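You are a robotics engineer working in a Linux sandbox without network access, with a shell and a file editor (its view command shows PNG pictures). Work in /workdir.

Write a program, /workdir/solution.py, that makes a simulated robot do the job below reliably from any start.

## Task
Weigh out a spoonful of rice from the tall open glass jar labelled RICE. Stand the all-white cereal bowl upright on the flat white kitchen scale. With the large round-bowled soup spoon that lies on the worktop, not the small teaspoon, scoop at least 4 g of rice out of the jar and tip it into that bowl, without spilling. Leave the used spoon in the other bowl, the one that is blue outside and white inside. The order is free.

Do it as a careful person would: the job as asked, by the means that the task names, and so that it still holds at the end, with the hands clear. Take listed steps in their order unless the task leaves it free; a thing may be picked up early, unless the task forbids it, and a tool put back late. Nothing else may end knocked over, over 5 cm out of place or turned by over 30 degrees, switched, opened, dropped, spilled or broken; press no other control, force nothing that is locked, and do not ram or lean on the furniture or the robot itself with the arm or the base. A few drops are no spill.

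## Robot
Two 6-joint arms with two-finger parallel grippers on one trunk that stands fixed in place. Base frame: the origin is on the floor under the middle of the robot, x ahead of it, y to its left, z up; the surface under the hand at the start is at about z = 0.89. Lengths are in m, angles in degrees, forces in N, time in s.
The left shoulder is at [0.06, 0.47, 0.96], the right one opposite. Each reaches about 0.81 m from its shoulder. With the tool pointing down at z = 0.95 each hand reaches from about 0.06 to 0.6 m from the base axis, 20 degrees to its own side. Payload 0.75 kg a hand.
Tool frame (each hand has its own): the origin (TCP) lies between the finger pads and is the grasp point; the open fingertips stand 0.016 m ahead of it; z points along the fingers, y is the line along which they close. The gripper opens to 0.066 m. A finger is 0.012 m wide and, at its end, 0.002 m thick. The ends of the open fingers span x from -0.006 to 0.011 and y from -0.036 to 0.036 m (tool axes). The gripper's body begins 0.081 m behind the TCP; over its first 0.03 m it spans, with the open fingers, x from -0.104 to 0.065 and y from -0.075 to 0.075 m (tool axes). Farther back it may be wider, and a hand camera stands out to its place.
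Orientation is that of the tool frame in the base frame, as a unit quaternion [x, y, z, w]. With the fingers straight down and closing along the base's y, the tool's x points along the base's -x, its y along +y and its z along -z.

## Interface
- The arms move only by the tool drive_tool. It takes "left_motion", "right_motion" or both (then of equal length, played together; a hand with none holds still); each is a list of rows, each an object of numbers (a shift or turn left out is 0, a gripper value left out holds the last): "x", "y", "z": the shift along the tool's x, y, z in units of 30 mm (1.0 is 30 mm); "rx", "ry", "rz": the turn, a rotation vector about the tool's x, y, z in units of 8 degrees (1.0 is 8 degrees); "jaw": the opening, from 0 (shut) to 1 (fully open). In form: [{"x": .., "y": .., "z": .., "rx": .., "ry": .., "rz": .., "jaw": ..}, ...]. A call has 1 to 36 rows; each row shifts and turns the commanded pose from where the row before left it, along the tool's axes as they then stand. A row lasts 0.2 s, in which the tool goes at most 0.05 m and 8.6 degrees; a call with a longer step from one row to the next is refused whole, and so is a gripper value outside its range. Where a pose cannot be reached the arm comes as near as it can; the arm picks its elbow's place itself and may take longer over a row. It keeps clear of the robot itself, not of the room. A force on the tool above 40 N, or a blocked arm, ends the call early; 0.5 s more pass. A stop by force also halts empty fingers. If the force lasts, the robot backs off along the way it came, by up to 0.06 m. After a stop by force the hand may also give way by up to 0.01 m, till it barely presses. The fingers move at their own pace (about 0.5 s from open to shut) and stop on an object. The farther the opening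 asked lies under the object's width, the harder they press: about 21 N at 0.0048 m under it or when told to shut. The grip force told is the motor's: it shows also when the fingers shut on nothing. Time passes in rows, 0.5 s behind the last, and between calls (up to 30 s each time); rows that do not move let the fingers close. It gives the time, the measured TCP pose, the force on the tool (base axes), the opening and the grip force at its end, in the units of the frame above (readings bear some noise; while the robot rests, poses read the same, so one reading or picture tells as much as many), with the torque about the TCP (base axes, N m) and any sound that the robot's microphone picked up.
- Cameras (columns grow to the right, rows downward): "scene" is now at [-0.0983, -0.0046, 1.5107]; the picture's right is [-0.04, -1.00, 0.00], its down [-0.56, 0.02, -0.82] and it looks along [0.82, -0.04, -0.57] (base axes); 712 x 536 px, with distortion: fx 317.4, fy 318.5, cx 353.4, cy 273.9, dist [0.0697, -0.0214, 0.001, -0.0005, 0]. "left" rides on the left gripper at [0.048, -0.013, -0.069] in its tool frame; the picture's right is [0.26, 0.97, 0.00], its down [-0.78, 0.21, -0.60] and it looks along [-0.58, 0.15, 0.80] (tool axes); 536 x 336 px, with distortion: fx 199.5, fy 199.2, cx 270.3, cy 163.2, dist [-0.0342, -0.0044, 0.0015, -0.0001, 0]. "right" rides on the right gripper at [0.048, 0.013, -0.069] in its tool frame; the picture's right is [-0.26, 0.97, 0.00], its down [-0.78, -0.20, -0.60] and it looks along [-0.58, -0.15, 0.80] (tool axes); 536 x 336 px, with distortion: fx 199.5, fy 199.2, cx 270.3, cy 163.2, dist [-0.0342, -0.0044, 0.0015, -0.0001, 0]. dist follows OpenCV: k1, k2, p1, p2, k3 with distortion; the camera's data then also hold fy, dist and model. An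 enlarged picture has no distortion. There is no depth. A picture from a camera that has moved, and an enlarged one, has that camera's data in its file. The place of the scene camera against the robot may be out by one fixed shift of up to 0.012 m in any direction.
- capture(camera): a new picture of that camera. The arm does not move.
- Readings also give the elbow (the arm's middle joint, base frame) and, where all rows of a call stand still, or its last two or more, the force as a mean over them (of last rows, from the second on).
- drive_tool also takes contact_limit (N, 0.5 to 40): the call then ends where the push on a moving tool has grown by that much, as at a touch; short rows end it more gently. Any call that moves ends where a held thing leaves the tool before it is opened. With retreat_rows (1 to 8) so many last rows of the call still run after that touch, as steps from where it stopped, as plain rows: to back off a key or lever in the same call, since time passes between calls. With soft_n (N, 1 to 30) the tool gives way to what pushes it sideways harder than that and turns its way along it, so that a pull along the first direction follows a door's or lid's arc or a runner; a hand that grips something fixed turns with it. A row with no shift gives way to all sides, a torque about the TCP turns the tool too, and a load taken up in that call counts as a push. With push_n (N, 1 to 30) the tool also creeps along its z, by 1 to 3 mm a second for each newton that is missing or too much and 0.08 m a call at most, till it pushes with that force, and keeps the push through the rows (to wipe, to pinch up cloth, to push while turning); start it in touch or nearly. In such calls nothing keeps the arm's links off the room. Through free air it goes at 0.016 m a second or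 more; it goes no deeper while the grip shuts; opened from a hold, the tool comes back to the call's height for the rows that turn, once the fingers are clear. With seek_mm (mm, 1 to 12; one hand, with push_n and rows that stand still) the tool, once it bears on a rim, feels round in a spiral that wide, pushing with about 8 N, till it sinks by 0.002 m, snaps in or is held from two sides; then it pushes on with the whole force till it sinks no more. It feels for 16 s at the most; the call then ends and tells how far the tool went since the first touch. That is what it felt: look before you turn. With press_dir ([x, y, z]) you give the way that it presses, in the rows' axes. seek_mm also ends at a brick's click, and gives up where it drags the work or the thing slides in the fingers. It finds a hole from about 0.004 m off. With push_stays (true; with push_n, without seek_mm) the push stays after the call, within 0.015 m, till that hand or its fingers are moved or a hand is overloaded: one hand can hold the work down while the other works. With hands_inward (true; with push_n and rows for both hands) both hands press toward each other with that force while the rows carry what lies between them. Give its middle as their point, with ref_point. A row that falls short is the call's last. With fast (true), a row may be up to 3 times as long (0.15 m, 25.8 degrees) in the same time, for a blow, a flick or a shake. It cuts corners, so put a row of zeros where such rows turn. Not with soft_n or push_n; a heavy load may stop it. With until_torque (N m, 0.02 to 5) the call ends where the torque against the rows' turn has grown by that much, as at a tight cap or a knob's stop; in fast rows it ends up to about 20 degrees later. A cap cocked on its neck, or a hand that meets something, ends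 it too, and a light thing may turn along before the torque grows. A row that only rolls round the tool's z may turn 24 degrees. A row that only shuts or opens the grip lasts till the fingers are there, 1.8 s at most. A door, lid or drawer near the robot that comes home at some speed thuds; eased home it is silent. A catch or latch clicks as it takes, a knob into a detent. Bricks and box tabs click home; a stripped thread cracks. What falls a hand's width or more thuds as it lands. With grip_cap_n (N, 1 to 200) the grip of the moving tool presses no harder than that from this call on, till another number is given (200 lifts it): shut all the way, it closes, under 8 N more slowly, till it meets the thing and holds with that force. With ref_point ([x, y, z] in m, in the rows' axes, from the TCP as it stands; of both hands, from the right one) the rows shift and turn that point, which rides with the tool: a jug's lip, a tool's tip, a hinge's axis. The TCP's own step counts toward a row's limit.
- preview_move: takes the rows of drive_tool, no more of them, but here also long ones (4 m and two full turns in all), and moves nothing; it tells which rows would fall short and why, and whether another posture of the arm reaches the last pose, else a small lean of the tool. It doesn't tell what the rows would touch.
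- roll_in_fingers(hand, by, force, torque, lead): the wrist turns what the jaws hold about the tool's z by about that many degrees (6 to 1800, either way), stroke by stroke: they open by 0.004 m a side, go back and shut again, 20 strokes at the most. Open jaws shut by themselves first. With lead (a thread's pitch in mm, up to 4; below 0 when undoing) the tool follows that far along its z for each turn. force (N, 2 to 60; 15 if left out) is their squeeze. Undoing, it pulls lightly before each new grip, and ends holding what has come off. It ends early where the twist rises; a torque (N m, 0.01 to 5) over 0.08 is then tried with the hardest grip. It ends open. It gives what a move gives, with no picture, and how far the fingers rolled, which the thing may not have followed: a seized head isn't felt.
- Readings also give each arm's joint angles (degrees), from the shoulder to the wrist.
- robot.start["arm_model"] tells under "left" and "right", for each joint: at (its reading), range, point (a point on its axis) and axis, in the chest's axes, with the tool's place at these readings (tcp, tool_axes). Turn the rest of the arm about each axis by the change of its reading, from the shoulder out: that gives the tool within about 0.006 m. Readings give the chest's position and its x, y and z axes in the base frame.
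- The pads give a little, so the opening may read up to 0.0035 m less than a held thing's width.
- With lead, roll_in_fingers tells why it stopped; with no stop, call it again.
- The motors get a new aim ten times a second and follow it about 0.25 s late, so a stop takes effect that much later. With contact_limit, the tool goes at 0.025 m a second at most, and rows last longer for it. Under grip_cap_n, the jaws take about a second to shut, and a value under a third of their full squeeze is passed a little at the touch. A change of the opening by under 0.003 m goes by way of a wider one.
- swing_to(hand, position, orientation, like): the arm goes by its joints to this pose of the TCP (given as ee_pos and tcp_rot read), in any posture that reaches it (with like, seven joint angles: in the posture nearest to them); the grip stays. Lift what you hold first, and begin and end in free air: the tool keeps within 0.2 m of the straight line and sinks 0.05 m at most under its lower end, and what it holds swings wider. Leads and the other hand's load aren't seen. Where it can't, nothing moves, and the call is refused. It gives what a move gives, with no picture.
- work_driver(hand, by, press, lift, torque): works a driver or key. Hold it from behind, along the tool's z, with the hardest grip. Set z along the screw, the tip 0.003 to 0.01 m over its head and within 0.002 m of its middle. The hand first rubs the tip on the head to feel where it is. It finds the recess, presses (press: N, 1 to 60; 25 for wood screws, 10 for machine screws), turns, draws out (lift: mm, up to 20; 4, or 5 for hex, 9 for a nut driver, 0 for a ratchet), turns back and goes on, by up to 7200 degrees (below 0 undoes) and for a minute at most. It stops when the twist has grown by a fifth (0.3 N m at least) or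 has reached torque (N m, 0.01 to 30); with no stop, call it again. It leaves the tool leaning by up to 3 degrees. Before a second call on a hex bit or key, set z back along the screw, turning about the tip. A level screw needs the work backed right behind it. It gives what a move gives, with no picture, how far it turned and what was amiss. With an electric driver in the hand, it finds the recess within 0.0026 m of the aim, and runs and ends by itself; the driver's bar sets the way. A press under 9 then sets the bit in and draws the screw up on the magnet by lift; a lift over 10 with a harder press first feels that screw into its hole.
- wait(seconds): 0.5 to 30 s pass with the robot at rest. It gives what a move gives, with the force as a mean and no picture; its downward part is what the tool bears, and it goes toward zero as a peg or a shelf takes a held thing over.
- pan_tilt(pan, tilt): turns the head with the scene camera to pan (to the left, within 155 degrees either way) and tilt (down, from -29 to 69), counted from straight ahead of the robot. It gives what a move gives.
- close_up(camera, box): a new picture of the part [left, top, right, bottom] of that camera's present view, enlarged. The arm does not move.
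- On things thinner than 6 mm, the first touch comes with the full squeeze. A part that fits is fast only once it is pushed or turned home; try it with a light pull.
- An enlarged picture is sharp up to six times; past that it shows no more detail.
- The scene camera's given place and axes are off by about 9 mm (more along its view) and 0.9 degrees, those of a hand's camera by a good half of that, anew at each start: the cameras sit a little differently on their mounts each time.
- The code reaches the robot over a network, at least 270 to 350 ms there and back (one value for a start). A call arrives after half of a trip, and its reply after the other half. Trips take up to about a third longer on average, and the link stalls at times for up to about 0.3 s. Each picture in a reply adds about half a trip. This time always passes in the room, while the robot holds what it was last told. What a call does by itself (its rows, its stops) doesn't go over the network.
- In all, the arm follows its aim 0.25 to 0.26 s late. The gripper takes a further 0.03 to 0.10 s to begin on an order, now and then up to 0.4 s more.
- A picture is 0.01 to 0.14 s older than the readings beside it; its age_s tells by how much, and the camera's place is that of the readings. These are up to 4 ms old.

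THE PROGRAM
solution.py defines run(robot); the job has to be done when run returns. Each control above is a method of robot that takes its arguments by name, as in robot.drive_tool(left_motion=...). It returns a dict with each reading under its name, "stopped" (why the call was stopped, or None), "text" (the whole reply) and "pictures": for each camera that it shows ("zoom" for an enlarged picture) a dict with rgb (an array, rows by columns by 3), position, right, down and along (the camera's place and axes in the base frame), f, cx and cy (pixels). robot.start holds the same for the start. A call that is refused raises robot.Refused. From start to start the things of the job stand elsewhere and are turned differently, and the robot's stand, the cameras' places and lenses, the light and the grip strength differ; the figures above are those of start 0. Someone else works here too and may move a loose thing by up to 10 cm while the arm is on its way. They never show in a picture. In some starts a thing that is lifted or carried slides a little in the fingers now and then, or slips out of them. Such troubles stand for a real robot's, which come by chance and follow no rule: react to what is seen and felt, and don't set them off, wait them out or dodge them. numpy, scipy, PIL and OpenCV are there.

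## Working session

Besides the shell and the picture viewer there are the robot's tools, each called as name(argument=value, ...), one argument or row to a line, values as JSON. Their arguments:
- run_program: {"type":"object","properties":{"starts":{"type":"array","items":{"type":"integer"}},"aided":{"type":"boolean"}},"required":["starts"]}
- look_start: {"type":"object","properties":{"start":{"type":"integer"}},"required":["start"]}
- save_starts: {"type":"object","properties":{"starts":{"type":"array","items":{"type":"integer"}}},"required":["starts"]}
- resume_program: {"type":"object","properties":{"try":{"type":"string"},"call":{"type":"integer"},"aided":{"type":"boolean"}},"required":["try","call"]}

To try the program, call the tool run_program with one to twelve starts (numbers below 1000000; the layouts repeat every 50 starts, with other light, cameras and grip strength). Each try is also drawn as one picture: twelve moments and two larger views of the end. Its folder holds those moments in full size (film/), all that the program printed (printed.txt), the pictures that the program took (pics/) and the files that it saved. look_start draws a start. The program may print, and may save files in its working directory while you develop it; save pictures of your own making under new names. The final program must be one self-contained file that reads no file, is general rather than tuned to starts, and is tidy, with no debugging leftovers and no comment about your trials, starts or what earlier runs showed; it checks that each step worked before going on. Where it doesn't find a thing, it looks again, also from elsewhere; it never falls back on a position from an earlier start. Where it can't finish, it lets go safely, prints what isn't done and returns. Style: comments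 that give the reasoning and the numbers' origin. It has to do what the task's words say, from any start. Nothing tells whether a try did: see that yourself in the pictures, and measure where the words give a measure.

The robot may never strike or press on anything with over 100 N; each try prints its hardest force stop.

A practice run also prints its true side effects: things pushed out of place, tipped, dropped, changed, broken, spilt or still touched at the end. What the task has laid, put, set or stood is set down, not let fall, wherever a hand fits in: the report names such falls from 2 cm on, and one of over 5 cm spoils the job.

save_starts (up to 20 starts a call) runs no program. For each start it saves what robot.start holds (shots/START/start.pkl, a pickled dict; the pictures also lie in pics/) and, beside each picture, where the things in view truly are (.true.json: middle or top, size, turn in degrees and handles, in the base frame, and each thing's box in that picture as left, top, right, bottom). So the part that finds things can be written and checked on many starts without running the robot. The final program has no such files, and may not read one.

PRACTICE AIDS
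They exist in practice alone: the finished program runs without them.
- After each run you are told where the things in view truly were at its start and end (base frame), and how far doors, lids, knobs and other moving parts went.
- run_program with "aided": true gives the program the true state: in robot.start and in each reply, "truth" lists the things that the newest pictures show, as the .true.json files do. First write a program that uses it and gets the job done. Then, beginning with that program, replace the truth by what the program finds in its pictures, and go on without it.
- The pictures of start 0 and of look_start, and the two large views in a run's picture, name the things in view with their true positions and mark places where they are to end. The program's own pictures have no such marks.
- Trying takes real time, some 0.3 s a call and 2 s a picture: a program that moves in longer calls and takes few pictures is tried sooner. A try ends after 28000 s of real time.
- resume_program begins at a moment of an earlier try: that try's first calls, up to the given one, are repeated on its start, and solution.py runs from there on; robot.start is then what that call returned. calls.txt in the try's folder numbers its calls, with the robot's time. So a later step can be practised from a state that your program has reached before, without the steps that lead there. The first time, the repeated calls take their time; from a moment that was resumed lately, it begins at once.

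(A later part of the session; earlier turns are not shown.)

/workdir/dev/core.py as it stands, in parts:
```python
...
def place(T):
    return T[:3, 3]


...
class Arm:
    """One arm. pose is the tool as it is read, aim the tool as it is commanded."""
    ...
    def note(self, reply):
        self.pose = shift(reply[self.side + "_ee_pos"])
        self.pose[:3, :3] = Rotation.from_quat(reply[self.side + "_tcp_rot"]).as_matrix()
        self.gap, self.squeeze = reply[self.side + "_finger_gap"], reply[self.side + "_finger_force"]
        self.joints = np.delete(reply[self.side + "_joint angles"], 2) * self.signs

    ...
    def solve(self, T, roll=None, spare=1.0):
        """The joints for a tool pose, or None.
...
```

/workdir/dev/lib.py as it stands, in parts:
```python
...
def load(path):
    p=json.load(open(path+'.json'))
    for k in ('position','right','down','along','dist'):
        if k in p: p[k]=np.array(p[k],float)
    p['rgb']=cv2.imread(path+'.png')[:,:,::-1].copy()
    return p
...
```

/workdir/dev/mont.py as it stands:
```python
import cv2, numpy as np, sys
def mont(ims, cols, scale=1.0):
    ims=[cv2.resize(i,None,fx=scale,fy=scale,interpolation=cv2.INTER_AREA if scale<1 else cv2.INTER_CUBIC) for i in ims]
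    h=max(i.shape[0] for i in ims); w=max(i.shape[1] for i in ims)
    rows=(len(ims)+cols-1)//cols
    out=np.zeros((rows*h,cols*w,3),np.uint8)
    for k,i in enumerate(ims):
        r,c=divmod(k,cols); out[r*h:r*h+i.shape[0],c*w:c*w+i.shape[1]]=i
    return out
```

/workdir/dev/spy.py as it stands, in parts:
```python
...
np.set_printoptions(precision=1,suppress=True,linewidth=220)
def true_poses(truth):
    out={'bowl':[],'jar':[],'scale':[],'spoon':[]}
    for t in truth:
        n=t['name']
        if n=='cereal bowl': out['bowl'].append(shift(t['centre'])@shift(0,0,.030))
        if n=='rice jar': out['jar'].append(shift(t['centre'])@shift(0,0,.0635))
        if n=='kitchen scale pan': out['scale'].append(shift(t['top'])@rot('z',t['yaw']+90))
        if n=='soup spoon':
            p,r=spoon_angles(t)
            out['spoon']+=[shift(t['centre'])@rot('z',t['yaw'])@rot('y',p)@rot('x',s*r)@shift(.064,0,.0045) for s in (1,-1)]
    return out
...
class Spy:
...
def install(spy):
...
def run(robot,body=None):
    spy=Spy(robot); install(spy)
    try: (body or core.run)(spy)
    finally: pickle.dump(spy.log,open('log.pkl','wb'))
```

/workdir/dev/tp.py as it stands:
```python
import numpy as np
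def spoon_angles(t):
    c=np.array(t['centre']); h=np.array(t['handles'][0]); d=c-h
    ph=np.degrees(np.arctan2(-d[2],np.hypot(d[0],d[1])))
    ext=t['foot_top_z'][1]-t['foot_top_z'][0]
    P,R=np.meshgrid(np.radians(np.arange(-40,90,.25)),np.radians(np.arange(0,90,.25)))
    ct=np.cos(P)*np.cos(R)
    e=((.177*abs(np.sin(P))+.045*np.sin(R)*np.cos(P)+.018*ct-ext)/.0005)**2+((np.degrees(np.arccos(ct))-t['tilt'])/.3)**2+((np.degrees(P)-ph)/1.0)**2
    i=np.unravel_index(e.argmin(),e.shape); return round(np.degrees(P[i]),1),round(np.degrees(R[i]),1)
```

run_program(
  starts=[100,102,110,112,116,117,121,124,139,142,145,148],
  aided=true,
)

```text
start 100: the program ran to its end; ended at 29 s after 16 calls; force stops 0; side effects: none; picture: runs/018_start100/film.png
truly, at the start (base frame, m): cereal bowl middle [0.524, -0.337, 0.921], turned 4.0 degrees; kitchen scale pan top [0.428, -0.17, 0.908], turned -90.0 degrees; soup spoon middle [0.484, 0.216, 0.899], turned -28.0 degrees; rice jar middle [0.408, 0.014, 0.969], turned 141.0 degrees; cereal bowl middle [0.593, 0.035, 0.921], turned 71.0 degrees; kitchen scale tare button middle [0.324, -0.225, 0.909], slid to -0.0 (shut 0.0, open 0.002); kitchen scale middle [0.41, -0.17, 0.899], turned -90.0 degrees; mug middle [0.66, 0.452, 0.937], turned -90.0 degrees; teaspoon middle [0.57, 0.7, 0.897], turned -90.0 degrees
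truly, at the end (base frame, m): cereal bowl middle [0.524, -0.337, 0.921], turned 4.0 degrees; kitchen scale pan top [0.428, -0.17, 0.908], turned -90.0 degrees; soup spoon middle [0.484, 0.216, 0.899], turned -28.0 degrees; rice jar middle [0.408, 0.014, 0.969], turned 141.0 degrees; cereal bowl middle [0.593, 0.035, 0.921], turned 71.0 degrees; kitchen scale middle [0.41, -0.17, 0.899], turned -90.0 degrees; kitchen scale tare button middle [0.324, -0.225, 0.909], slid to -0.0 (shut 0.0, open 0.002)
truly, parts that move: kitchen scale tare button slides from 0 (shut) to 2 (open) mm: -0 at the start, -0 to -0 on the way, -0 at the end; kettle switch turns from 0 (shut) to 14 (open) degrees: 0 at the start, 0 to 0 on the way, 0 at the end; cutlery drawer slides from 0 (shut) to 420 (open) mm: 0 at the start, 0 to 0 on the way, 0 at the end
  [1] t=3 swing right [ 272.7 -602.3 1195.7] q[-42. -25.  90.  14. 101. -38.] F[ 7.3 -6.2 12. ] gap 66.0  
  [2] t=5 swing left [ 271.7  602.2 1190.3] q[-42. -25.  90.  13. 101. -38.] F[ 0.   0.  -7.6] gap 66.3  
  [6] t=10  left [ 382.2  435.8 1130.3] q[-30. -14. 118.  72.  89.  60.] F[2.  3.2 5.5] gap 66.3  
  [9] t=14  left [ 345.    98.7 1152.1] q[52. -1. 81.  0. 63.  0.] F[-8.9 10.9 -8.4] gap 66.3  
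  [10] t=16  left [ 353.5   84.1 1134.9] q[ 60.   8.  72. -20.  74.   1.] F[ -8.   15.7 -12.6] gap 66.3  
  [11] t=19  left [ 356.5  106.  1147.7] q[43.  6. 71. 19. 78.  1.] F[10.3 -9.8  5.7] gap 66.3  
  [12] t=21  left [ 367.    69.2 1163.8] q[ 57.  16.  53. -12.  86.   5.] F[-10.8  17.8 -15.5] gap 66.3  
  [13] t=23  left [ 336.4   87.8 1126.7] q[ 61.   3.  79. -17.  69.   9.] F[  9.4 -15.    9.5] gap 66.3  
  [14] t=25  left [ 352.    90.3 1173.7] q[ 45.   7.  65.  18.  79. -16.] F[-13.4  11.7 -13.9] gap 66.3  
  [15] t=27  left [ 360.    87.  1129.7] q[48.  3. 80. 11. 62. -3.] F[ 12.5 -12.8   8.3] gap 66.3  
  [16] t=29  left [ 347.7  116.3 1157.2] q[53. -1. 79. -4. 69.  7.] F[ 0.9  1.  -9.2] gap 66.3

start 102: the program ran to its end; ended at 30 s after 16 calls; force stops 0; side effects: none; picture: runs/018_start102/film.png
truly, at the start (base frame, m): cereal bowl middle [0.418, -0.259, 0.921], turned -76.0 degrees; kitchen scale pan top [0.378, -0.02, 0.908], turned -90.0 degrees; soup spoon middle [0.381, 0.382, 0.899], turned -114.0 degrees; rice jar middle [0.29, 0.188, 0.969], turned 70.0 degrees; cereal bowl middle [0.536, 0.251, 0.921], turned -3.0 degrees; kitchen scale tare button middle [0.274, -0.075, 0.909], slid to -0.0 (shut 0.0, open 0.002); kitchen scale middle [0.36, -0.02, 0.899], turned -90.0 degrees
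truly, at the end (base frame, m): cereal bowl middle [0.418, -0.259, 0.921], turned -76.0 degrees; kitchen scale pan top [0.378, -0.02, 0.908], turned -90.0 degrees; soup spoon middle [0.381, 0.382, 0.899], turned -114.0 degrees; rice jar middle [0.29, 0.188, 0.969], turned 70.0 degrees; cereal bowl middle [0.536, 0.251, 0.921], turned -3.0 degrees; over-door hook middle [0.277, -0.778, 0.826], turned -90.0 degrees; kitchen scale middle [0.36, -0.02, 0.899], turned -90.0 degrees; tea towel loop middle [0.272, -0.778, 0.797], turned -90.0 degrees
truly, parts that move: kitchen scale tare button slides from 0 (shut) to 2 (open) mm: -0 at the start, -0 to -0 on the way, -0 at the end; cutlery drawer slides from 0 (shut) to 420 (open) mm: 0 at the start, 0 to 0 on the way, 0 at the end
  [1] t=3 swing right [ 273.9 -602.8 1194.9] q[-42. -24.  90.  13. 101. -38.] F[ 8.7 -7.7 13.7] gap 65.9  
  [2] t=6 swing left [ 273.1  602.7 1195.4] q[-42. -25.  90.  14. 101. -38.] F[ 9.1  6.7 13.2] gap 66.2  
  [6] t=12  left [ 380.8  435.6 1130.5] q[-30. -15. 119.  72.  89.  60.] F[0.  3.6 6.5] gap 66.2  
  [9] t=16  left [ 225.3  267.4 1149.8] q[ 51. -39. 113.   0.  70.   0.] F[ 1.8  0.2 -6.9] gap 66.2  
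  [10] t=18  left [ 231.9  256.2 1138.8] q[ 68. -32. 110. -23.  78.   9.] F[ -1.7   7.7 -10.2] gap 66.2  
  [11] t=20  left [ 232.4  281.4 1154.1] q[ 29. -33. 108.  24.  84.  -9.] F[-1.3 -1.7 -9.8] gap 66.2  
  [12] t=23  left [ 245.8  241.3 1164.3] q[ 60. -26.  99. -14.  82.  10.] F[ -2.1   8.8 -11.6] gap 66.2  
  [13] t=24  left [ 213.5  261.4 1137.2] q[ 70. -36. 113. -22.  76.  18.] F[ 3.1 -7.7  9.7] gap 66.2  
  [14] t=27  left [ 230.9  262.3 1176. ] q[ 35. -32. 103.  22.  83. -23.] F[ -7.8   2.8 -11.8] gap 66.2  
  [15] t=28  left [ 239.6  260.3 1141.4] q[ 40. -37. 114.  14.  68.  -9.] F[ 8.2 -5.1  9.7] gap 66.2  
  [16] t=30  left [ 226.9  289.6 1167.3] q[ 50. -40. 110.  -4.  76.   6.] F[ 3.5  0.5 -9.6] gap 66.2

start 110: the program ran to its end; ended at 31 s after 16 calls; force stops 0; side effects: none; picture: runs/018_start110/film.png
truly, at the start (base frame, m): cereal bowl middle [0.517, -0.272, 0.921], turned 78.0 degrees; kitchen scale pan top [0.428, 0.03, 0.908], turned -90.0 degrees; soup spoon middle [0.515, 0.401, 0.899], turned 176.0 degrees; rice jar middle [0.394, 0.181, 0.969], turned -85.0 degrees; cereal bowl middle [0.612, 0.24, 0.921], turned -87.0 degrees; kitchen scale tare button middle [0.324, -0.025, 0.909], slid to -0.0 (shut 0.0, open 0.002); kitchen scale middle [0.41, 0.03, 0.899], turned -90.0 degrees
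truly, at the end (base frame, m): cereal bowl middle [0.517, -0.272, 0.921], turned 78.0 degrees; kitchen scale pan top [0.428, 0.03, 0.908], turned -90.0 degrees; soup spoon middle [0.515, 0.401, 0.899], turned 176.0 degrees; rice jar middle [0.394, 0.181, 0.969], turned -85.0 degrees; cereal bowl middle [0.612, 0.24, 0.921], turned -87.0 degrees; kitchen scale middle [0.41, 0.03, 0.899], turned -90.0 degrees; kitchen scale tare button middle [0.324, -0.025, 0.909], slid to -0.0 (shut 0.0, open 0.002); over-door hook middle [0.327, -0.728, 0.826], turned -90.0 degrees
truly, parts that move: kitchen scale tare button slides from 0 (shut) to 2 (open) mm: -0 at the start, -0 to -0 on the way, -0 at the end; cutlery drawer slides from 0 (shut) to 420 (open) mm: 0 at the start, 0 to 0 on the way, 0 at the end
  [1] t=3 swing right [ 272.4 -602.  1196.2] q[-42. -25.  90.  13. 101. -38.] F[ 7.5 -5.6 12.1] gap 65.9  
  [2] t=6 swing left [ 273.1  602.7 1195.3] q[-42. -25.  90.  13. 101. -38.] F[ 7.5  5.5 11.3] gap 65.7  
  [6] t=12  left [ 380.9  435.8 1130.6] q[-30. -15. 119.  72.  89.  60.] F[-0.8  1.9  4.7] gap 65.7  
  [9] t=16  left [ 317.6  248.4 1145.9] q[ 40. -25. 105.   0.  64.   0.] F[ 2.2 -0.5 -6.8] gap 65.7  
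  [10] t=18  left [ 322.8  236.  1138. ] q[ 54. -18. 100. -22.  74.   7.] F[-4.7  9.9 -9.4] gap 65.7  
  [11] t=21  left [ 325.6  260.4 1153.1] q[ 26. -19.  97.  21.  78.  -4.] F[ 7.6 -5.3  4.4] gap 65.7  
  [12] t=23  left [ 337.   221.2 1165.3] q[ 49. -12.  87. -13.  80.   9.] F[-5.6  8.9 -8.9] gap 65.7  
  [13] t=25  left [ 306.   242.  1134.6] q[ 54. -22. 104. -19.  70.  14.] F[ 7.6 -8.4  8.5] gap 65.7  
  [14] t=27  left [ 321.6  242.5 1175.9] q[ 30. -18.  93.  20.  78. -19.] F[ -8.1   4.2 -10.6] gap 65.7  
  [15] t=29  left [ 330.4  240.5 1138.1] q[ 34. -22. 105.  12.  63.  -6.] F[10.1 -5.4  8.1] gap 65.7  
  [16] t=31  left [ 318.2  270.  1166.1] q[ 40. -26. 101.  -4.  71.   6.] F[ 2.2  0.3 -8.2] gap 65.7

start 112: the program ran to its end; ended at 30 s after 16 calls; force stops 0; side effects: none; picture: runs/018_start112/film.png
truly, at the start (base frame, m): cereal bowl middle [0.539, -0.387, 0.921], turned -126.0 degrees; kitchen scale pan top [0.428, -0.02, 0.908], turned -90.0 degrees; soup spoon middle [0.506, 0.339, 0.899], turned 171.0 degrees; rice jar middle [0.375, 0.157, 0.969], turned -105.0 degrees; cereal bowl middle [0.591, 0.22, 0.921], turned -93.0 degrees; kitchen scale tare button middle [0.324, -0.075, 0.909], slid to -0.0 (shut 0.0, open 0.002); kitchen scale middle [0.41, -0.02, 0.899], turned -90.0 degrees
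truly, at the end (base frame, m): cereal bowl middle [0.539, -0.387, 0.921], turned -126.0 degrees; kitchen scale pan top [0.428, -0.02, 0.908], turned -90.0 degrees; soup spoon middle [0.506, 0.339, 0.899], turned 171.0 degrees; rice jar middle [0.375, 0.157, 0.969], turned -105.0 degrees; cereal bowl middle [0.591, 0.22, 0.921], turned -93.0 degrees; kitchen scale middle [0.41, -0.02, 0.899], turned -90.0 degrees; over-door hook middle [0.327, -0.778, 0.826], turned -90.0 degrees; kitchen scale tare button middle [0.324, -0.075, 0.909], slid to -0.0 (shut 0.0, open 0.002); tea towel loop middle [0.322, -0.778, 0.797], turned -90.0 degrees
truly, parts that move: kitchen scale tare button slides from 0 (shut) to 2 (open) mm: -0 at the start, -0 to -0 on the way, -0 at the end; cutlery drawer slides from 0 (shut) to 420 (open) mm: 0 at the start, 0 to 0 on the way, 0 at the end
  [1] t=3 swing right [ 273.5 -602.4 1194.5] q[-42. -25.  90.  13. 101. -38.] F[ 8.1 -5.2 10.4] gap 66.0  
  [2] t=6 swing left [ 273.6  602.5 1195.2] q[-42. -24.  89.  13. 101. -38.] F[ 8.5  5.8 12.4] gap 66.2  
  [6] t=12  left [ 381.3  435.4 1130.5] q[-30. -15. 119.  72.  89.  60.] F[-0.6  3.1  6.3] gap 66.2  
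  [9] t=15  left [ 304.   229.5 1146.1] q[ 45. -24. 104.   0.  64.   0.] F[ 1.1  0.1 -5.2] gap 66.2  
  [10] t=17  left [ 309.1  217.1 1137.3] q[ 57. -17.  99. -22.  73.   6.] F[-4.4  9.4 -9.5] gap 66.2  
  [11] t=20  left [ 313.3  240.9 1152.2] q[ 30. -18.  97.  21.  78.  -4.] F[ 5.6 -5.  -1. ] gap 66.2  
  [12] t=22  left [ 323.2  202.2 1165.1] q[ 52. -11.  87. -13.  80.   9.] F[ -6.4  10.2 -11.1] gap 66.2  
  [13] t=24  left [ 292.4  221.5 1134.6] q[ 57. -21. 104. -19.  70.  14.] F[  7.3 -10.1   7.7] gap 66.2  
  [14] t=27  left [ 307.5  223.9 1176.2] q[ 34. -18.  93.  20.  78. -19.] F[-8.5  4.1 -9.7] gap 66.2  
  [15] t=28  left [ 316.8  221.9 1139. ] q[ 38. -22. 104.  12.  63.  -6.] F[10.2 -6.9  8.9] gap 66.2  
  [16] t=30  left [ 304.   251.6 1165.9] q[ 44. -25. 101.  -4.  71.   6.] F[ 3.  -0.7 -6.7] gap 66.2

start 116: the program ran to its end; ended at 30 s after 16 calls; force stops 0; side effects: none; picture: runs/018_start116/film.png
truly, at the start (base frame, m): cereal bowl middle [0.463, -0.241, 0.921], turned -68.0 degrees; kitchen scale pan top [0.378, -0.02, 0.908], turned -90.0 degrees; soup spoon middle [0.445, 0.351, 0.899], turned -174.0 degrees; rice jar middle [0.347, 0.174, 0.969], turned 86.0 degrees; cereal bowl middle [0.574, 0.212, 0.921], turned -115.0 degrees; kitchen scale middle [0.36, -0.02, 0.899], turned -90.0 degrees; kitchen scale tare button middle [0.274, -0.075, 0.909], slid to -0.0 (shut 0.0, open 0.002)
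truly, at the end (base frame, m): cereal bowl middle [0.463, -0.241, 0.921], turned -68.0 degrees; kitchen scale pan top [0.378, -0.02, 0.908], turned -90.0 degrees; soup spoon middle [0.445, 0.351, 0.899], turned -174.0 degrees; rice jar middle [0.347, 0.174, 0.969], turned 86.0 degrees; cereal bowl middle [0.574, 0.212, 0.921], turned -115.0 degrees; kitchen scale middle [0.36, -0.02, 0.899], turned -90.0 degrees; over-door hook middle [0.277, -0.778, 0.826], turned -90.0 degrees; kitchen scale tare button middle [0.274, -0.075, 0.909], slid to -0.0 (shut 0.0, open 0.002); tea towel loop middle [0.272, -0.778, 0.797], turned -90.0 degrees
truly, parts that move: kitchen scale tare button slides from 0 (shut) to 2 (open) mm: -0 at the start, -0 to -0 on the way, -0 at the end; cutlery drawer slides from 0 (shut) to 420 (open) mm: 0 at the start, 0 to 0 on the way, 0 at the end
  [1] t=2 swing right [ 272.1 -602.4 1189.8] q[-42. -25.  90.  13. 101. -38.] F[ 0.8  1.2 -7.3] gap 65.9  
  [2] t=5 swing left [ 273.1  602.6 1195.1] q[-42. -24.  90.  13. 101. -38.] F[ 8.   5.7 11.3] gap 66.0  
  [6] t=11  left [ 380.8  435.3 1130.1] q[-30. -15. 119.  72.  89.  60.] F[0.4 2.  5. ] gap 66.0  
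  [9] t=15  left [ 276.8  247.4 1147.6] q[ 46. -30. 108.  -0.  66.   0.] F[ 2.8 -1.2 -4.8] gap 66.0  
  [10] t=17  left [ 281.7  235.6 1137.8] q[ 60. -23. 104. -22.  75.   8.] F[-3.1  9.4 -9. ] gap 66.0  
  [11] t=20  left [ 285.   261.1 1153. ] q[ 29. -24. 102.  22.  80.  -6.] F[ 4.3 -4.5 -2.5] gap 66.0  
  [12] t=22  left [ 295.4  221.7 1164.9] q[ 54. -17.  92. -13.  81.  10.] F[ -4.2   8.7 -10.1] gap 66.0  
  [13] t=24  left [ 264.4  241.4 1134.7] q[ 60. -28. 108. -20.  72.  15.] F[ 5.6 -7.5  7.6] gap 66.0  
  [14] t=26  left [ 280.8  242.2 1175.4] q[ 34. -24.  98.  20.  79. -21.] F[ -7.9   3.8 -11.2] gap 66.0  
  [15] t=28  left [ 289.4  240.5 1138.8] q[ 38. -28. 109.  13.  64.  -6.] F[ 9.9 -5.6  8.3] gap 66.0  
  [16] t=30  left [ 276.4  269.8 1166.6] q[ 45. -31. 105.  -4.  73.   6.] F[ 3.6 -0.4 -8.3] gap 66.0

start 117: the program ran to its end; ended at 31 s after 16 calls; force stops 0; side effects: none; picture: runs/018_start117/film.png
truly, at the start (base frame, m): cereal bowl middle [0.42, -0.208, 0.921], turned 37.0 degrees; kitchen scale pan top [0.378, -0.02, 0.908], turned -90.0 degrees; soup spoon middle [0.367, 0.361, 0.899], turned -19.0 degrees; rice jar middle [0.316, 0.176, 0.969], turned -57.0 degrees; cereal bowl middle [0.575, 0.231, 0.921], turned 107.0 degrees; kitchen scale tare button middle [0.274, -0.075, 0.909], slid to -0.0 (shut 0.0, open 0.002); kitchen scale middle [0.36, -0.02, 0.899], turned -90.0 degrees
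truly, at the end (base frame, m): cereal bowl middle [0.42, -0.208, 0.921], turned 37.0 degrees; kitchen scale pan top [0.378, -0.02, 0.908], turned -90.0 degrees; soup spoon middle [0.367, 0.361, 0.899], turned -19.0 degrees; rice jar middle [0.316, 0.176, 0.969], turned -57.0 degrees; cereal bowl middle [0.575, 0.231, 0.921], turned 107.0 degrees; kitchen scale middle [0.36, -0.02, 0.899], turned -90.0 degrees; kitchen scale tare button middle [0.274, -0.075, 0.909], slid to -0.0 (shut 0.0, open 0.002)
truly, parts that move: kitchen scale tare button slides from 0 (shut) to 2 (open) mm: -0 at the start, -0 to -0 on the way, -0 at the end; cutlery drawer slides from 0 (shut) to 420 (open) mm: 0 at the start, 0 to 0 on the way, 0 at the end
  [1] t=3 swing right [ 272.7 -602.4 1195.6] q[-42. -25.  90.  14. 101. -38.] F[ 7.8 -5.2 11.1] gap 66.4  
  [2] t=6 swing left [ 273.2  603.1 1194.9] q[-42. -24.  90.  13. 101. -38.] F[ 7.3  5.8 10.8] gap 66.0  
  [6] t=12  left [ 381.3  435.3 1130.5] q[-30. -15. 119.  72.  89.  60.] F[-0.7  2.3  6.3] gap 66.0  
  [9] t=16  left [ 249.4  253.  1149.1] q[ 49. -34. 111.   0.  68.   0.] F[ 2.9 -1.4 -3.7] gap 66.0  
  [10] t=18  left [ 255.6  242.5 1138.7] q[ 64. -27. 107. -23.  76.   8.] F[-2.   7.6 -9. ] gap 66.0  
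  [11] t=21  left [ 256.8  266.  1153.5] q[ 31. -28. 105.  22.  82.  -7.] F[ 2.5 -3.5 -3.3] gap 66.0  
  [12] t=23  left [ 269.7  228.4 1167.7] q[ 57. -21.  95. -13.  81.   9.] F[-3.2  8.  -9.3] gap 66.0  
  [13] t=25  left [ 237.7  247.4 1137.3] q[ 65. -31. 110. -20.  74.  16.] F[ 4.7 -7.9  8.4] gap 66.0  
  [14] t=28  left [ 254.4  248.4 1176.9] q[ 35. -28. 100.  21.  81. -22.] F[-6.6  1.8 -9.5] gap 66.0  
  [15] t=29  left [ 263.   245.9 1140.3] q[ 40. -32. 111.  14.  66.  -8.] F[ 8.2 -5.1  8.2] gap 66.0  
  [16] t=31  left [ 250.4  277.  1167.8] q[ 48. -36. 107.  -3.  74.   6.] F[ 4.5 -1.2 -7.7] gap 66.0

start 121: the program ran to its end; ended at 31 s after 16 calls; force stops 0; side effects: none; picture: runs/018_start121/film.png
truly, at the start (base frame, m): cereal bowl middle [0.452, -0.325, 0.921], turned 141.0 degrees; kitchen scale pan top [0.428, -0.02, 0.908], turned -90.0 degrees; soup spoon middle [0.432, 0.321, 0.899], turned 75.0 degrees; rice jar middle [0.348, 0.153, 0.969], turned -48.0 degrees; cereal bowl middle [0.56, 0.22, 0.921], turned -90.0 degrees; kitchen scale tare button middle [0.324, -0.075, 0.909], slid to -0.0 (shut 0.0, open 0.002); kitchen scale middle [0.41, -0.02, 0.899], turned -90.0 degrees
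truly, at the end (base frame, m): cereal bowl middle [0.452, -0.325, 0.921], turned 141.0 degrees; kitchen scale pan top [0.428, -0.02, 0.908], turned -90.0 degrees; soup spoon middle [0.432, 0.321, 0.899], turned 75.0 degrees; rice jar middle [0.348, 0.153, 0.969], turned -48.0 degrees; cereal bowl middle [0.56, 0.22, 0.921], turned -90.0 degrees; kitchen scale middle [0.41, -0.02, 0.899], turned -90.0 degrees; over-door hook middle [0.327, -0.778, 0.826], turned -90.0 degrees; kitchen scale tare button middle [0.324, -0.075, 0.909], slid to -0.0 (shut 0.0, open 0.002); tea towel loop middle [0.322, -0.778, 0.797], turned -90.0 degrees
truly, parts that move: kitchen scale tare button slides from 0 (shut) to 2 (open) mm: -0 at the start, -0 to -0 on the way, -0 at the end; cutlery drawer slides from 0 (shut) to 420 (open) mm: 0 at the start, 0 to 0 on the way, 0 at the end
  [1] t=3 swing right [ 273.5 -603.2 1194.8] q[-42. -24.  90.  13. 101. -38.] F[ 8.4 -6.2 11.3] gap 65.8  
  [2] t=6 swing left [ 273.   602.6 1195.2] q[-42. -25.  90.  14. 101. -38.] F[ 7.8  5.9 10.5] gap 66.0  
  [6] t=12  left [ 381.3  435.9 1130.9] q[-30. -14. 118.  72.  89.  60.] F[0.3 1.9 5.4] gap 66.0  
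  [9] t=16  left [ 280.   228.9 1147. ] q[ 48. -27. 106.   0.  65.   0.] F[ 1.6 -0.7 -6.2] gap 66.0  
  [10] t=18  left [ 286.2  216.4 1137.5] q[ 60. -20. 102. -22.  74.   7.] F[-4.1 10.  -9.5] gap 66.0  
  [11] t=21  left [ 288.4  241.5 1152.4] q[ 32. -22. 100.  21.  79.  -5.] F[ 4.4 -4.8  0.3] gap 66.0  
  [12] t=23  left [ 299.7  202.7 1164. ] q[ 55. -14.  90. -13.  80.   9.] F[-5.6  9.2 -9.8] gap 66.0  
  [13] t=25  left [ 269.1  221.8 1134.1] q[ 61. -24. 106. -19.  71.  14.] F[ 5.4 -8.5  8.2] gap 66.0  
  [14] t=27  left [ 284.8  223.4 1175.5] q[ 36. -21.  95.  20.  78. -20.] F[ -7.4   5.  -10.4] gap 66.0  
  [15] t=29  left [ 292.3  220.5 1138.3] q[ 40. -25. 107.  13.  64.  -6.] F[ 9.6 -5.3  8.4] gap 66.0  
  [16] t=31  left [ 281.3  249.6 1166.4] q[ 48. -28. 103.  -4.  71.   6.] F[ 3.3 -1.4 -7.5] gap 66.0

start 124: the program ran to its end; ended at 30 s after 16 calls; force stops 0; side effects: none; picture: runs/018_start124/film.png
truly, at the start (base frame, m): cereal bowl middle [0.526, -0.425, 0.921], turned 145.0 degrees; kitchen scale pan top [0.428, -0.07, 0.908], turned -90.0 degrees; soup spoon middle [0.467, 0.317, 0.899], turned -150.0 degrees; rice jar middle [0.38, 0.132, 0.969], turned 132.0 degrees; cereal bowl middle [0.556, 0.147, 0.921], turned -62.0 degrees; kitchen scale tare button middle [0.324, -0.125, 0.909], slid to -0.0 (shut 0.0, open 0.002); kitchen scale middle [0.41, -0.07, 0.899], turned -90.0 degrees
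truly, at the end (base frame, m): cereal bowl middle [0.526, -0.425, 0.921], turned 145.0 degrees; kitchen scale pan top [0.428, -0.07, 0.908], turned -90.0 degrees; soup spoon middle [0.467, 0.317, 0.899], turned -150.0 degrees; rice jar middle [0.38, 0.132, 0.969], turned 132.0 degrees; cereal bowl middle [0.556, 0.147, 0.921], turned -62.0 degrees; kitchen scale middle [0.41, -0.07, 0.899], turned -90.0 degrees; over-door hook middle [0.327, -0.828, 0.826], turned -90.0 degrees; kitchen scale tare button middle [0.324, -0.125, 0.909], slid to -0.0 (shut 0.0, open 0.002)
truly, parts that move: kitchen scale tare button slides from 0 (shut) to 2 (open) mm: -0 at the start, -0 to -0 on the way, -0 at the end; cutlery drawer slides from 0 (shut) to 420 (open) mm: 0 at the start, 0 to 0 on the way, 0 at the end
  [1] t=3 swing right [ 272.7 -601.9 1196. ] q[-42. -25.  90.  13. 101. -38.] F[ 7.3 -5.9 11.6] gap 65.9  
  [2] t=6 swing left [ 273.   602.5 1194.8] q[-42. -25.  90.  13. 101. -38.] F[7.1 4.  9.9] gap 66.2  
  [6] t=12  left [ 381.4  435.9 1130.3] q[-30. -14. 118.  72.  89.  60.] F[-0.8  2.3  6. ] gap 66.2  
  [9] t=15  left [ 310.9  206.  1145.1] q[ 46. -20. 101.   0.  64.   0.] F[ 2.7 -0.3 -5.7] gap 66.2  
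  [10] t=18  left [ 317.   194.5 1137.3] q[ 58. -13.  95. -21.  73.   6.] F[-5.6  9.5 -7.5] gap 66.2  
  [11] t=20  left [ 319.6  217.5 1153.4] q[ 33. -15.  94.  20.  77.  -3.] F[ 9.2 -7.   5.7] gap 66.2  
  [12] t=23  left [ 329.9  181.4 1164.6] q[ 53.  -8.  83. -13.  80.   8.] F[-5.4  8.9 -9.8] gap 66.2  
  [13] t=24  left [ 300.   199.6 1132. ] q[ 58. -18. 101. -19.  69.  14.] F[ 7.5 -9.4  7.3] gap 66.2  
  [14] t=27  left [ 314.4  201.8 1174.3] q[ 36. -14.  90.  19.  77. -19.] F[ -8.9   4.5 -10. ] gap 66.2  
  [15] t=28  left [ 324.8  199.4 1136.6] q[ 40. -18. 101.  12.  62.  -6.] F[10.4 -6.7  8. ] gap 66.2  
  [16] t=30  left [ 311.4  228.4 1164.1] q[ 46. -21.  98.  -4.  70.   6.] F[ 2.8  0.3 -7.4] gap 66.2

start 139: the program ran to its end; ended at 29 s after 16 calls; force stops 0; side effects: none; picture: runs/018_start139/film.png
truly, at the start (base frame, m): cereal bowl middle [0.475, -0.244, 0.921], turned 25.0 degrees; kitchen scale pan top [0.428, 0.03, 0.908], turned -90.0 degrees; soup spoon middle [0.403, 0.398, 0.899], turned 14.0 degrees; rice jar middle [0.37, 0.264, 0.969], turned 163.0 degrees; cereal bowl middle [0.614, 0.303, 0.921], turned -84.0 degrees; kitchen scale middle [0.41, 0.03, 0.899], turned -90.0 degrees; kitchen scale tare button middle [0.324, -0.025, 0.909], slid to -0.0 (shut 0.0, open 0.002); over-door hook middle [0.327, -0.728, 0.826], turned -90.0 degrees; tea towel loop middle [0.322, -0.728, 0.797], turned -90.0 degrees
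truly, at the end (base frame, m): cereal bowl middle [0.475, -0.244, 0.921], turned 25.0 degrees; kitchen scale pan top [0.428, 0.03, 0.908], turned -90.0 degrees; soup spoon middle [0.403, 0.398, 0.899], turned 14.0 degrees; rice jar middle [0.37, 0.264, 0.969], turned 163.0 degrees; cereal bowl middle [0.614, 0.303, 0.921], turned -84.0 degrees; over-door hook middle [0.327, -0.728, 0.826], turned -90.0 degrees; tea towel loop middle [0.322, -0.728, 0.797], turned -90.0 degrees; kitchen scale middle [0.41, 0.03, 0.899], turned -90.0 degrees
truly, parts that move: kitchen scale tare button slides from 0 (shut) to 2 (open) mm: -0 at the start, -0 to -0 on the way, -0 at the end; cutlery drawer slides from 0 (shut) to 420 (open) mm: 0 at the start, 0 to 0 on the way, 0 at the end
  [1] t=2 swing right [ 272.2 -601.7 1192.7] q[-42. -25.  90.  14. 101. -38.] F[ 3.1 -2.3  1.3] gap 66.0  
  [2] t=5 swing left [ 272.9  603.2 1194.3] q[-42. -24.  90.  13. 101. -38.] F[ 7.4  6.  11.8] gap 66.0  
  [6] t=10  left [ 380.4  435.6 1130.4] q[-30. -15. 119.  72.  89.  60.] F[-1.1  2.8  6. ] gap 66.0  
  [9] t=14  left [ 285.6  320.8 1150.1] q[ 33. -38. 112.   0.  70.   0.] F[ 3.4 -0.8 -5.7] gap 66.0  
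  [10] t=16  left [ 290.7  309.  1137.8] q[ 51. -30. 109. -24.  78.  11.] F[-2.8  6.5 -8.3] gap 66.0  
  [11] t=19  left [ 291.2  335.2 1154.7] q[ 13. -31. 106.  23.  83.  -8.] F[-0.9 -2.9 -7.8] gap 66.0  
  [12] t=21  left [ 304.4  294.4 1166.3] q[ 45. -24.  98. -15.  83.  13.] F[-4.2  6.7 -9.7] gap 66.0  
  [13] t=23  left [ 273.5  314.5 1136.6] q[ 52. -35. 113. -21.  76.  18.] F[ 5.9 -6.5  8.4] gap 66.0  
  [14] t=25  left [ 289.1  315.1 1175.9] q[ 19. -31. 103.  21.  82. -22.] F[ -8.3   0.4 -10.4] gap 66.0  
  [15] t=27  left [ 297.2  313.6 1140.7] q[ 25. -35. 114.  13.  67.  -7.] F[ 9.8 -1.4  8. ] gap 66.0  
  [16] t=29  left [ 286.1  342.4 1167.8] q[ 32. -38. 108.  -3.  75.   5.] F[ 4.1 -0.6 -6.5] gap 66.0

start 142: the program ran to its end; ended at 32 s after 16 calls; force stops 0; side effects: none; picture: runs/018_start142/film.png
truly, at the start (base frame, m): cereal bowl middle [0.449, -0.316, 0.921], turned 70.0 degrees; kitchen scale pan top [0.378, -0.02, 0.908], turned -90.0 degrees; soup spoon middle [0.374, 0.319, 0.899], turned 94.0 degrees; rice jar middle [0.332, 0.157, 0.969], turned -68.0 degrees; cereal bowl middle [0.568, 0.262, 0.921], turned 123.0 degrees; kitchen scale tare button middle [0.274, -0.075, 0.909], slid to -0.0 (shut 0.0, open 0.002); kitchen scale middle [0.36, -0.02, 0.899], turned -90.0 degrees
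truly, at the end (base frame, m): cereal bowl middle [0.449, -0.316, 0.921], turned 70.0 degrees; kitchen scale pan top [0.378, -0.02, 0.908], turned -90.0 degrees; soup spoon middle [0.374, 0.319, 0.899], turned 94.0 degrees; rice jar middle [0.332, 0.157, 0.969], turned -68.0 degrees; cereal bowl middle [0.568, 0.262, 0.921], turned 123.0 degrees; kitchen scale middle [0.36, -0.02, 0.899], turned -90.0 degrees; over-door hook middle [0.277, -0.778, 0.826], turned -90.0 degrees; kitchen scale tare button middle [0.274, -0.075, 0.909], slid to -0.0 (shut 0.0, open 0.002); tea towel loop middle [0.272, -0.778, 0.797], turned -90.0 degrees
truly, parts that move: kitchen scale tare button slides from 0 (shut) to 2 (open) mm: -0 at the start, -0 to -0 on the way, -0 at the end; cutlery drawer slides from 0 (shut) to 420 (open) mm: 0 at the start, 0 to 0 on the way, 0 at the end
  [1] t=3 swing right [ 272.7 -602.8 1195. ] q[-42. -25.  90.  13. 101. -38.] F[ 6.8 -5.2 10.7] gap 66.0  
  [2] t=6 swing left [ 273.1  602.5 1195.1] q[-42. -25.  90.  13. 101. -38.] F[ 8.2  5.4 10.9] gap 65.9  
  [6] t=12  left [ 380.6  435.1 1130.4] q[-30. -15. 119.  72.  89.  60.] F[-0.8  3.   5.1] gap 65.9  
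  [9] t=16  left [ 265.6  235.  1148.4] q[ 49. -30. 108.   0.  66.   0.] F[ 1.6  0.3 -4.6] gap 65.9  
  [10] t=18  left [ 271.9  222.5 1137.4] q[ 62. -22. 104. -22.  74.   7.] F[-3.2  8.  -9.2] gap 65.9  
  [11] t=21  left [ 274.   247.6 1153.9] q[ 32. -24. 101.  22.  80.  -6.] F[ 1.9 -3.5 -4.1] gap 65.9  
  [12] t=24  left [ 284.5  207.7 1165.5] q[ 57. -17.  92. -13.  80.   9.] F[-5.2  8.7 -9.7] gap 65.9  
  [13] t=25  left [ 254.1  228.2 1135.7] q[ 63. -27. 108. -20.  72.  15.] F[  3.6 -10.6   6.9] gap 65.9  
  [14] t=28  left [ 270.   229.6 1176.4] q[ 36. -23.  97.  20.  79. -21.] F[ -7.7   3.1 -10.4] gap 65.9  
  [15] t=30  left [ 278.2  227.8 1139. ] q[ 41. -27. 109.  13.  64.  -6.] F[ 9.  -4.9  6.8] gap 65.9  
  [16] t=31  left [ 266.5  256.2 1166.9] q[ 48. -31. 104.  -4.  72.   6.] F[ 2.6 -1.1 -6.9] gap 65.9

start 145: the program ran to its end; ended at 30 s after 16 calls; force stops 0; side effects: none; picture: runs/018_start145/film.png
truly, at the start (base frame, m): cereal bowl middle [0.475, -0.39, 0.921], turned -149.0 degrees; kitchen scale pan top [0.378, -0.07, 0.908], turned -90.0 degrees; soup spoon middle [0.401, 0.294, 0.899], turned -179.0 degrees; rice jar middle [0.284, 0.084, 0.969], turned -93.0 degrees; cereal bowl middle [0.494, 0.161, 0.921], turned 117.0 degrees; kitchen scale tare button middle [0.274, -0.125, 0.909], slid to -0.0 (shut 0.0, open 0.002); kitchen scale middle [0.36, -0.07, 0.899], turned -90.0 degrees
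truly, at the end (base frame, m): cereal bowl middle [0.475, -0.39, 0.921], turned -149.0 degrees; kitchen scale pan top [0.378, -0.07, 0.908], turned -90.0 degrees; soup spoon middle [0.401, 0.294, 0.899], turned -179.0 degrees; rice jar middle [0.284, 0.084, 0.969], turned -93.0 degrees; cereal bowl middle [0.494, 0.161, 0.921], turned 117.0 degrees; kitchen scale middle [0.36, -0.07, 0.899], turned -90.0 degrees; kitchen scale tare button middle [0.274, -0.125, 0.909], slid to -0.0 (shut 0.0, open 0.002); over-door hook middle [0.277, -0.828, 0.826], turned -90.0 degrees
truly, parts that move: kitchen scale tare button slides from 0 (shut) to 2 (open) mm: -0 at the start, -0 to -0 on the way, -0 at the end; cutlery drawer slides from 0 (shut) to 420 (open) mm: 0 at the start, 0 to 0 on the way, 0 at the end; kettle switch turns from 0 (shut) to 14 (open) degrees: 0 at the start, 0 to 0 on the way, 0 at the end
  [1] t=3 swing right [ 273.6 -603.2 1195.2] q[-42. -24.  89.  13. 101. -38.] F[ 8.4 -6.4 11.9] gap 66.2  
  [2] t=6 swing left [ 273.4  603.3 1194.4] q[-42. -24.  90.  14. 101. -38.] F[ 7.8  5.3 10.8] gap 65.8  
  [6] t=12  left [ 381.   435.7 1131.2] q[-30. -15. 118.  72.  89.  60.] F[-1.3  2.7  5.8] gap 65.8  
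  [9] t=15  left [ 234.   171.5 1145.6] q[ 60. -24. 104.   0.  64.   0.] F[ 2.6 -1.6 -5.5] gap 65.8  
  [10] t=17  left [ 240.2  161.5 1137.4] q[ 71. -17.  99. -21.  73.   6.] F[-1.4 10.2 -8.6] gap 65.8  
  [11] t=20  left [ 241.5  183.  1153.4] q[ 46. -19.  97.  21.  78.  -4.] F[ 6.1 -8.2  4.4] gap 65.8  
  [12] t=22  left [ 253.   147.5 1165.2] q[ 65. -11.  86. -12.  80.   7.] F[ -3.4  10.8 -10.5] gap 65.8  
  [13] t=24  left [ 221.7  164.1 1132.4] q[ 72. -20. 103. -19.  70.  14.] F[  5.4 -11.2   6.9] gap 65.8  
  [14] t=27  left [ 239.3  167.2 1175.6] q[ 48. -17.  92.  20.  78. -20.] F[ -7.1   7.2 -10.1] gap 65.8  
  [15] t=28  left [ 245.6  162.5 1136.6] q[ 53. -21. 104.  12.  63.  -6.] F[ 8.8 -9.3  7.3] gap 65.8  
  [16] t=30  left [ 236.1  193.1 1165.5] q[ 60. -25. 101.  -4.  71.   7.] F[ 3.  -1.9 -7.2] gap 65.8

start 148: the program ran to its end; ended at 31 s after 16 calls; force stops 0; side effects: none; picture: runs/018_start148/film.png
truly, at the start (base frame, m): cereal bowl middle [0.391, -0.365, 0.921], turned 106.0 degrees; kitchen scale pan top [0.378, -0.02, 0.908], turned -90.0 degrees; soup spoon middle [0.43, 0.345, 0.899], turned -176.0 degrees; rice jar middle [0.294, 0.189, 0.969], turned 40.0 degrees; cereal bowl middle [0.453, 0.207, 0.921], turned 95.0 degrees; kitchen scale tare button middle [0.274, -0.075, 0.909], slid to -0.0 (shut 0.0, open 0.002); kitchen scale middle [0.36, -0.02, 0.899], turned -90.0 degrees
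truly, at the end (base frame, m): cereal bowl middle [0.391, -0.365, 0.921], turned 106.0 degrees; kitchen scale pan top [0.378, -0.02, 0.908], turned -90.0 degrees; soup spoon middle [0.43, 0.345, 0.899], turned -176.0 degrees; rice jar middle [0.294, 0.189, 0.969], turned 40.0 degrees; cereal bowl middle [0.453, 0.207, 0.921], turned 95.0 degrees; over-door hook middle [0.277, -0.778, 0.826], turned -90.0 degrees; kitchen scale middle [0.36, -0.02, 0.899], turned -90.0 degrees; tea towel loop middle [0.272, -0.778, 0.797], turned -90.0 degrees
truly, parts that move: kitchen scale tare button slides from 0 (shut) to 2 (open) mm: -0 at the start, -0 to -0 on the way, -0 at the end; cutlery drawer slides from 0 (shut) to 420 (open) mm: 0 at the start, 0 to 0 on the way, 0 at the end
  [1] t=3 swing right [ 272.9 -602.5 1195.4] q[-42. -25.  90.  13. 101. -38.] F[ 8.4 -6.2 12.4] gap 66.2  
  [2] t=6 swing left [ 273.   602.7 1195.2] q[-42. -25.  90.  13. 101. -38.] F[ 7.9  4.9 10.1] gap 66.1  
  [6] t=12  left [ 381.8  435.5 1130. ] q[-30. -14. 119.  72.  89.  60.] F[-1.   2.   4.3] gap 66.1  
  [9] t=16  left [ 229.1  267.4 1150.4] q[ 50. -39. 113.   0.  70.   0.] F[ 2.2 -1.  -4.9] gap 66.1  
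  [10] t=18  left [ 235.1  255.9 1138.2] q[ 67. -31. 110. -23.  78.  10.] F[-0.4  7.3 -9.2] gap 66.1  
  [11] t=21  left [ 235.5  281.5 1156.2] q[ 29. -33. 107.  24.  84.  -9.] F[-1.4 -0.8 -6.2] gap 66.1  
  [12] t=23  left [ 248.6  242.3 1164.2] q[ 59. -26.  99. -14.  82.  10.] F[-2.1  7.5 -7.4] gap 66.1  
  [13] t=25  left [ 217.8  261.9 1136.6] q[ 69. -36. 113. -22.  76.  18.] F[ 4.2 -6.9  7.9] gap 66.1  
  [14] t=27  left [ 234.1  263.1 1176. ] q[ 34. -32. 103.  22.  82. -23.] F[-6.9  1.7 -9.3] gap 66.1  
  [15] t=29  left [ 241.   261.1 1141.3] q[ 40. -37. 114.  14.  68.  -8.] F[ 7.2 -3.1  8.1] gap 66.1  
  [16] t=31  left [ 228.1  290.  1169.4] q[ 50. -40. 109.  -4.  77.   6.] F[ 3.3  0.  -6.2] gap 66.1
```

```bash
cd /workdir/dev; python3 - <<'EOF'
s=open('spy.py').read()
s=s.replace("def true_poses","LOG=[None]\ndef print(*a,**k):\n    if LOG[0] is None: LOG[0]=open('log.txt','w')\n    LOG[0].write(' '.join(map(str,a))+'\\n'); LOG[0].flush()\ndef both(*a):\n    import builtins; builtins.print(*a); print('>>',*a)\ndef true_poses",1)
s=s.replace("    spy=Spy(robot); install(spy)","    spy=Spy(robot); install(spy); core.print=both")
open('spy.py','w').write(s)
EOF
cat > fr.py <<'EOF'
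import glob,pickle,core
from core import *
np.set_printoptions(precision=2,suppress=True,linewidth=200)
class R: start=pickle.load(open('/workdir/shots/0/start.pkl','rb'))
for d in sorted(glob.glob('/workdir/runs/018_*'))[::2]:
    L=pickle.load(open(d+'/log.pkl','rb')); a=Arm(R,'left'); prev=None; rows=[]
    for l in L[8:]:
        a.note(l['r']); qa=a.solve(l['aim'],a.joints[3],0); qm=a.solve(a.pose,a.joints[3],0)
        if prev is not None: rows.append(np.r_[qa-prev,qa-qm,1000*(place(l['aim'])-place(a.pose))])
        prev=qa
    rows=np.array(rows); print(d)
    if d.endswith('100') or d.endswith('110'): print(rows)
    out=[]
    for j in range(6):
        m=abs(rows[:,j])>2.5; A=np.c_[np.ones(m.sum()),np.sign(rows[m,j])]; c,res,_,_=np.linalg.lstsq(A,rows[m,6+j],rcond=None); out.append(np.r_[c,np.std(A@c-rows[m,6+j])])
    print(np.array(out).T)
EOF
python3 fr.py
```

```text
/workdir/runs/018_start100
[[ -8.01   9.09  -9.68  19.99  11.66  -1.44  -0.31  -0.07  -1.02   0.54   0.18  -0.06  -0.05  -1.67   7.68]
 [ 17.66  -3.73   0.79 -39.23   2.91   0.49   0.17  -1.89   0.15  -0.55  -0.11  -0.06  -4.87   4.02  14.99]
 [-14.32  11.82 -19.45  31.16   8.38  -3.84  -0.28  -0.03  -0.93   0.48   0.13   0.13  -0.32  -0.94   6.33]
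 [ -3.58 -14.49  27.55   5.18 -17.51  -4.87  -0.23  -1.98   0.29   0.36  -0.53  -0.32  -3.18   3.81  15.38]
 [ 15.82   5.89 -15.37 -35.48  10.85  25.28   0.09   0.08  -1.19  -0.41   0.3    0.14   0.16  -1.03   7.13]
 [ -3.11  -6.06  16.     7.74 -17.3  -12.67  -0.17  -1.67  -0.35   0.19  -0.11  -0.38  -3.46   2.58  16.65]
 [ -4.63  -3.93  -2.47  15.18   7.47 -10.12  -0.26  -1.65  -1.2    0.43   0.24  -0.09  -3.32   3.32  21.1 ]]
[[-0.06 -0.9  -0.54 -0.04 -0.09 -0.01]
 [ 0.19  0.89  0.51  0.44  0.23  0.15]
 [ 0.04  0.12  0.22  0.11  0.16  0.18]]
/workdir/runs/018_start110
[[-12.73   8.59  -5.21  22.35   9.55  -7.02  -0.1    0.15  -0.84   0.26   0.24  -0.18   1.18  -1.11   4.58]
 [ 27.72  -2.66  -1.76 -44.02   4.42  11.54   0.32  -1.32  -0.24  -0.46   0.05   0.29  -3.44   2.07   9.59]
 [-23.26   8.27 -10.55  35.34   2.04 -14.16  -0.28  -0.12  -0.57   0.48   0.05  -0.23   0.21  -0.49   4.83]
 [ -4.53 -11.82  18.16   5.78 -10.3   -4.6   -0.15  -1.45   0.3    0.17  -0.65  -0.03  -2.26   2.06   7.48]
 [ 23.89   5.33 -12.17 -39.69   8.05  34.     0.39  -0.02  -0.57  -0.77  -0.11   0.32   1.08  -0.78   4.93]
 [ -4.73  -5.2   12.49   8.35 -15.54 -14.73  -0.31  -1.49   0.26   0.36  -0.64  -0.41  -3.33   1.53   8.25]
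 [ -5.62  -3.15  -4.81  15.84   8.59 -11.16  -0.16  -1.26  -0.74   0.1    0.1    0.1   -3.29   2.07  12.2 ]]
[[ 0.08 -0.69 -0.2  -0.17 -0.29  0.08]
 [ 0.28  0.69  0.48  0.44  0.36  0.23]
 [ 0.07  0.1   0.09  0.14  0.1   0.15]]
/workdir/runs/018_start116
[[ 0.03 -0.47 -0.5  -0.14  0.03 -0.  ]
 [ 0.29  0.63  0.41  0.54  0.23  0.29]
 [ 0.06  0.08  0.09  0.14  0.05  0.18]]
/workdir/runs/018_start121
[[ 0.04 -0.73 -0.23 -0.16 -0.16 -0.02]
 [ 0.29  0.72  0.54  0.5   0.38  0.25]
 [ 0.15  0.11  0.08  0.23  0.07  0.22]]
/workdir/runs/018_start139
[[ 0.09 -0.47 -0.34 -0.16 -0.1   0.04]
 [ 0.29  0.7   0.47  0.47  0.35  0.12]
 [ 0.11  0.16  0.2   0.15  0.16  0.23]]
/workdir/runs/018_start145
[[-0.   -0.78 -0.25 -0.05 -0.04 -0.09]
 [ 0.32  0.89  0.51  0.49  0.32  0.13]
 [ 0.3   0.11  0.14  0.25  0.09  0.33]]
```

```bash
cd /workdir/dev; python3 - <<'EOF'
import cv2,glob
from mont import mont
ims=[]
for d in sorted(glob.glob('/workdir/runs/018_*')):
    im=cv2.imread(d+'/half.png'); ims.append(cv2.resize(im,(480,360),interpolation=cv2.INTER_AREA))
cv2.imwrite('/workdir/out/a.png',mont(ims,4)); print(im.shape)
ims=[cv2.resize(cv2.imread(d+'/handzoom.png'),(480,300),interpolation=cv2.INTER_AREA) for d in sorted(glob.glob('/workdir/runs/018_*'))]
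cv2.imwrite('/workdir/out/b.png',mont(ims,4))
EOF
```

```text
(539, 712, 3)
```

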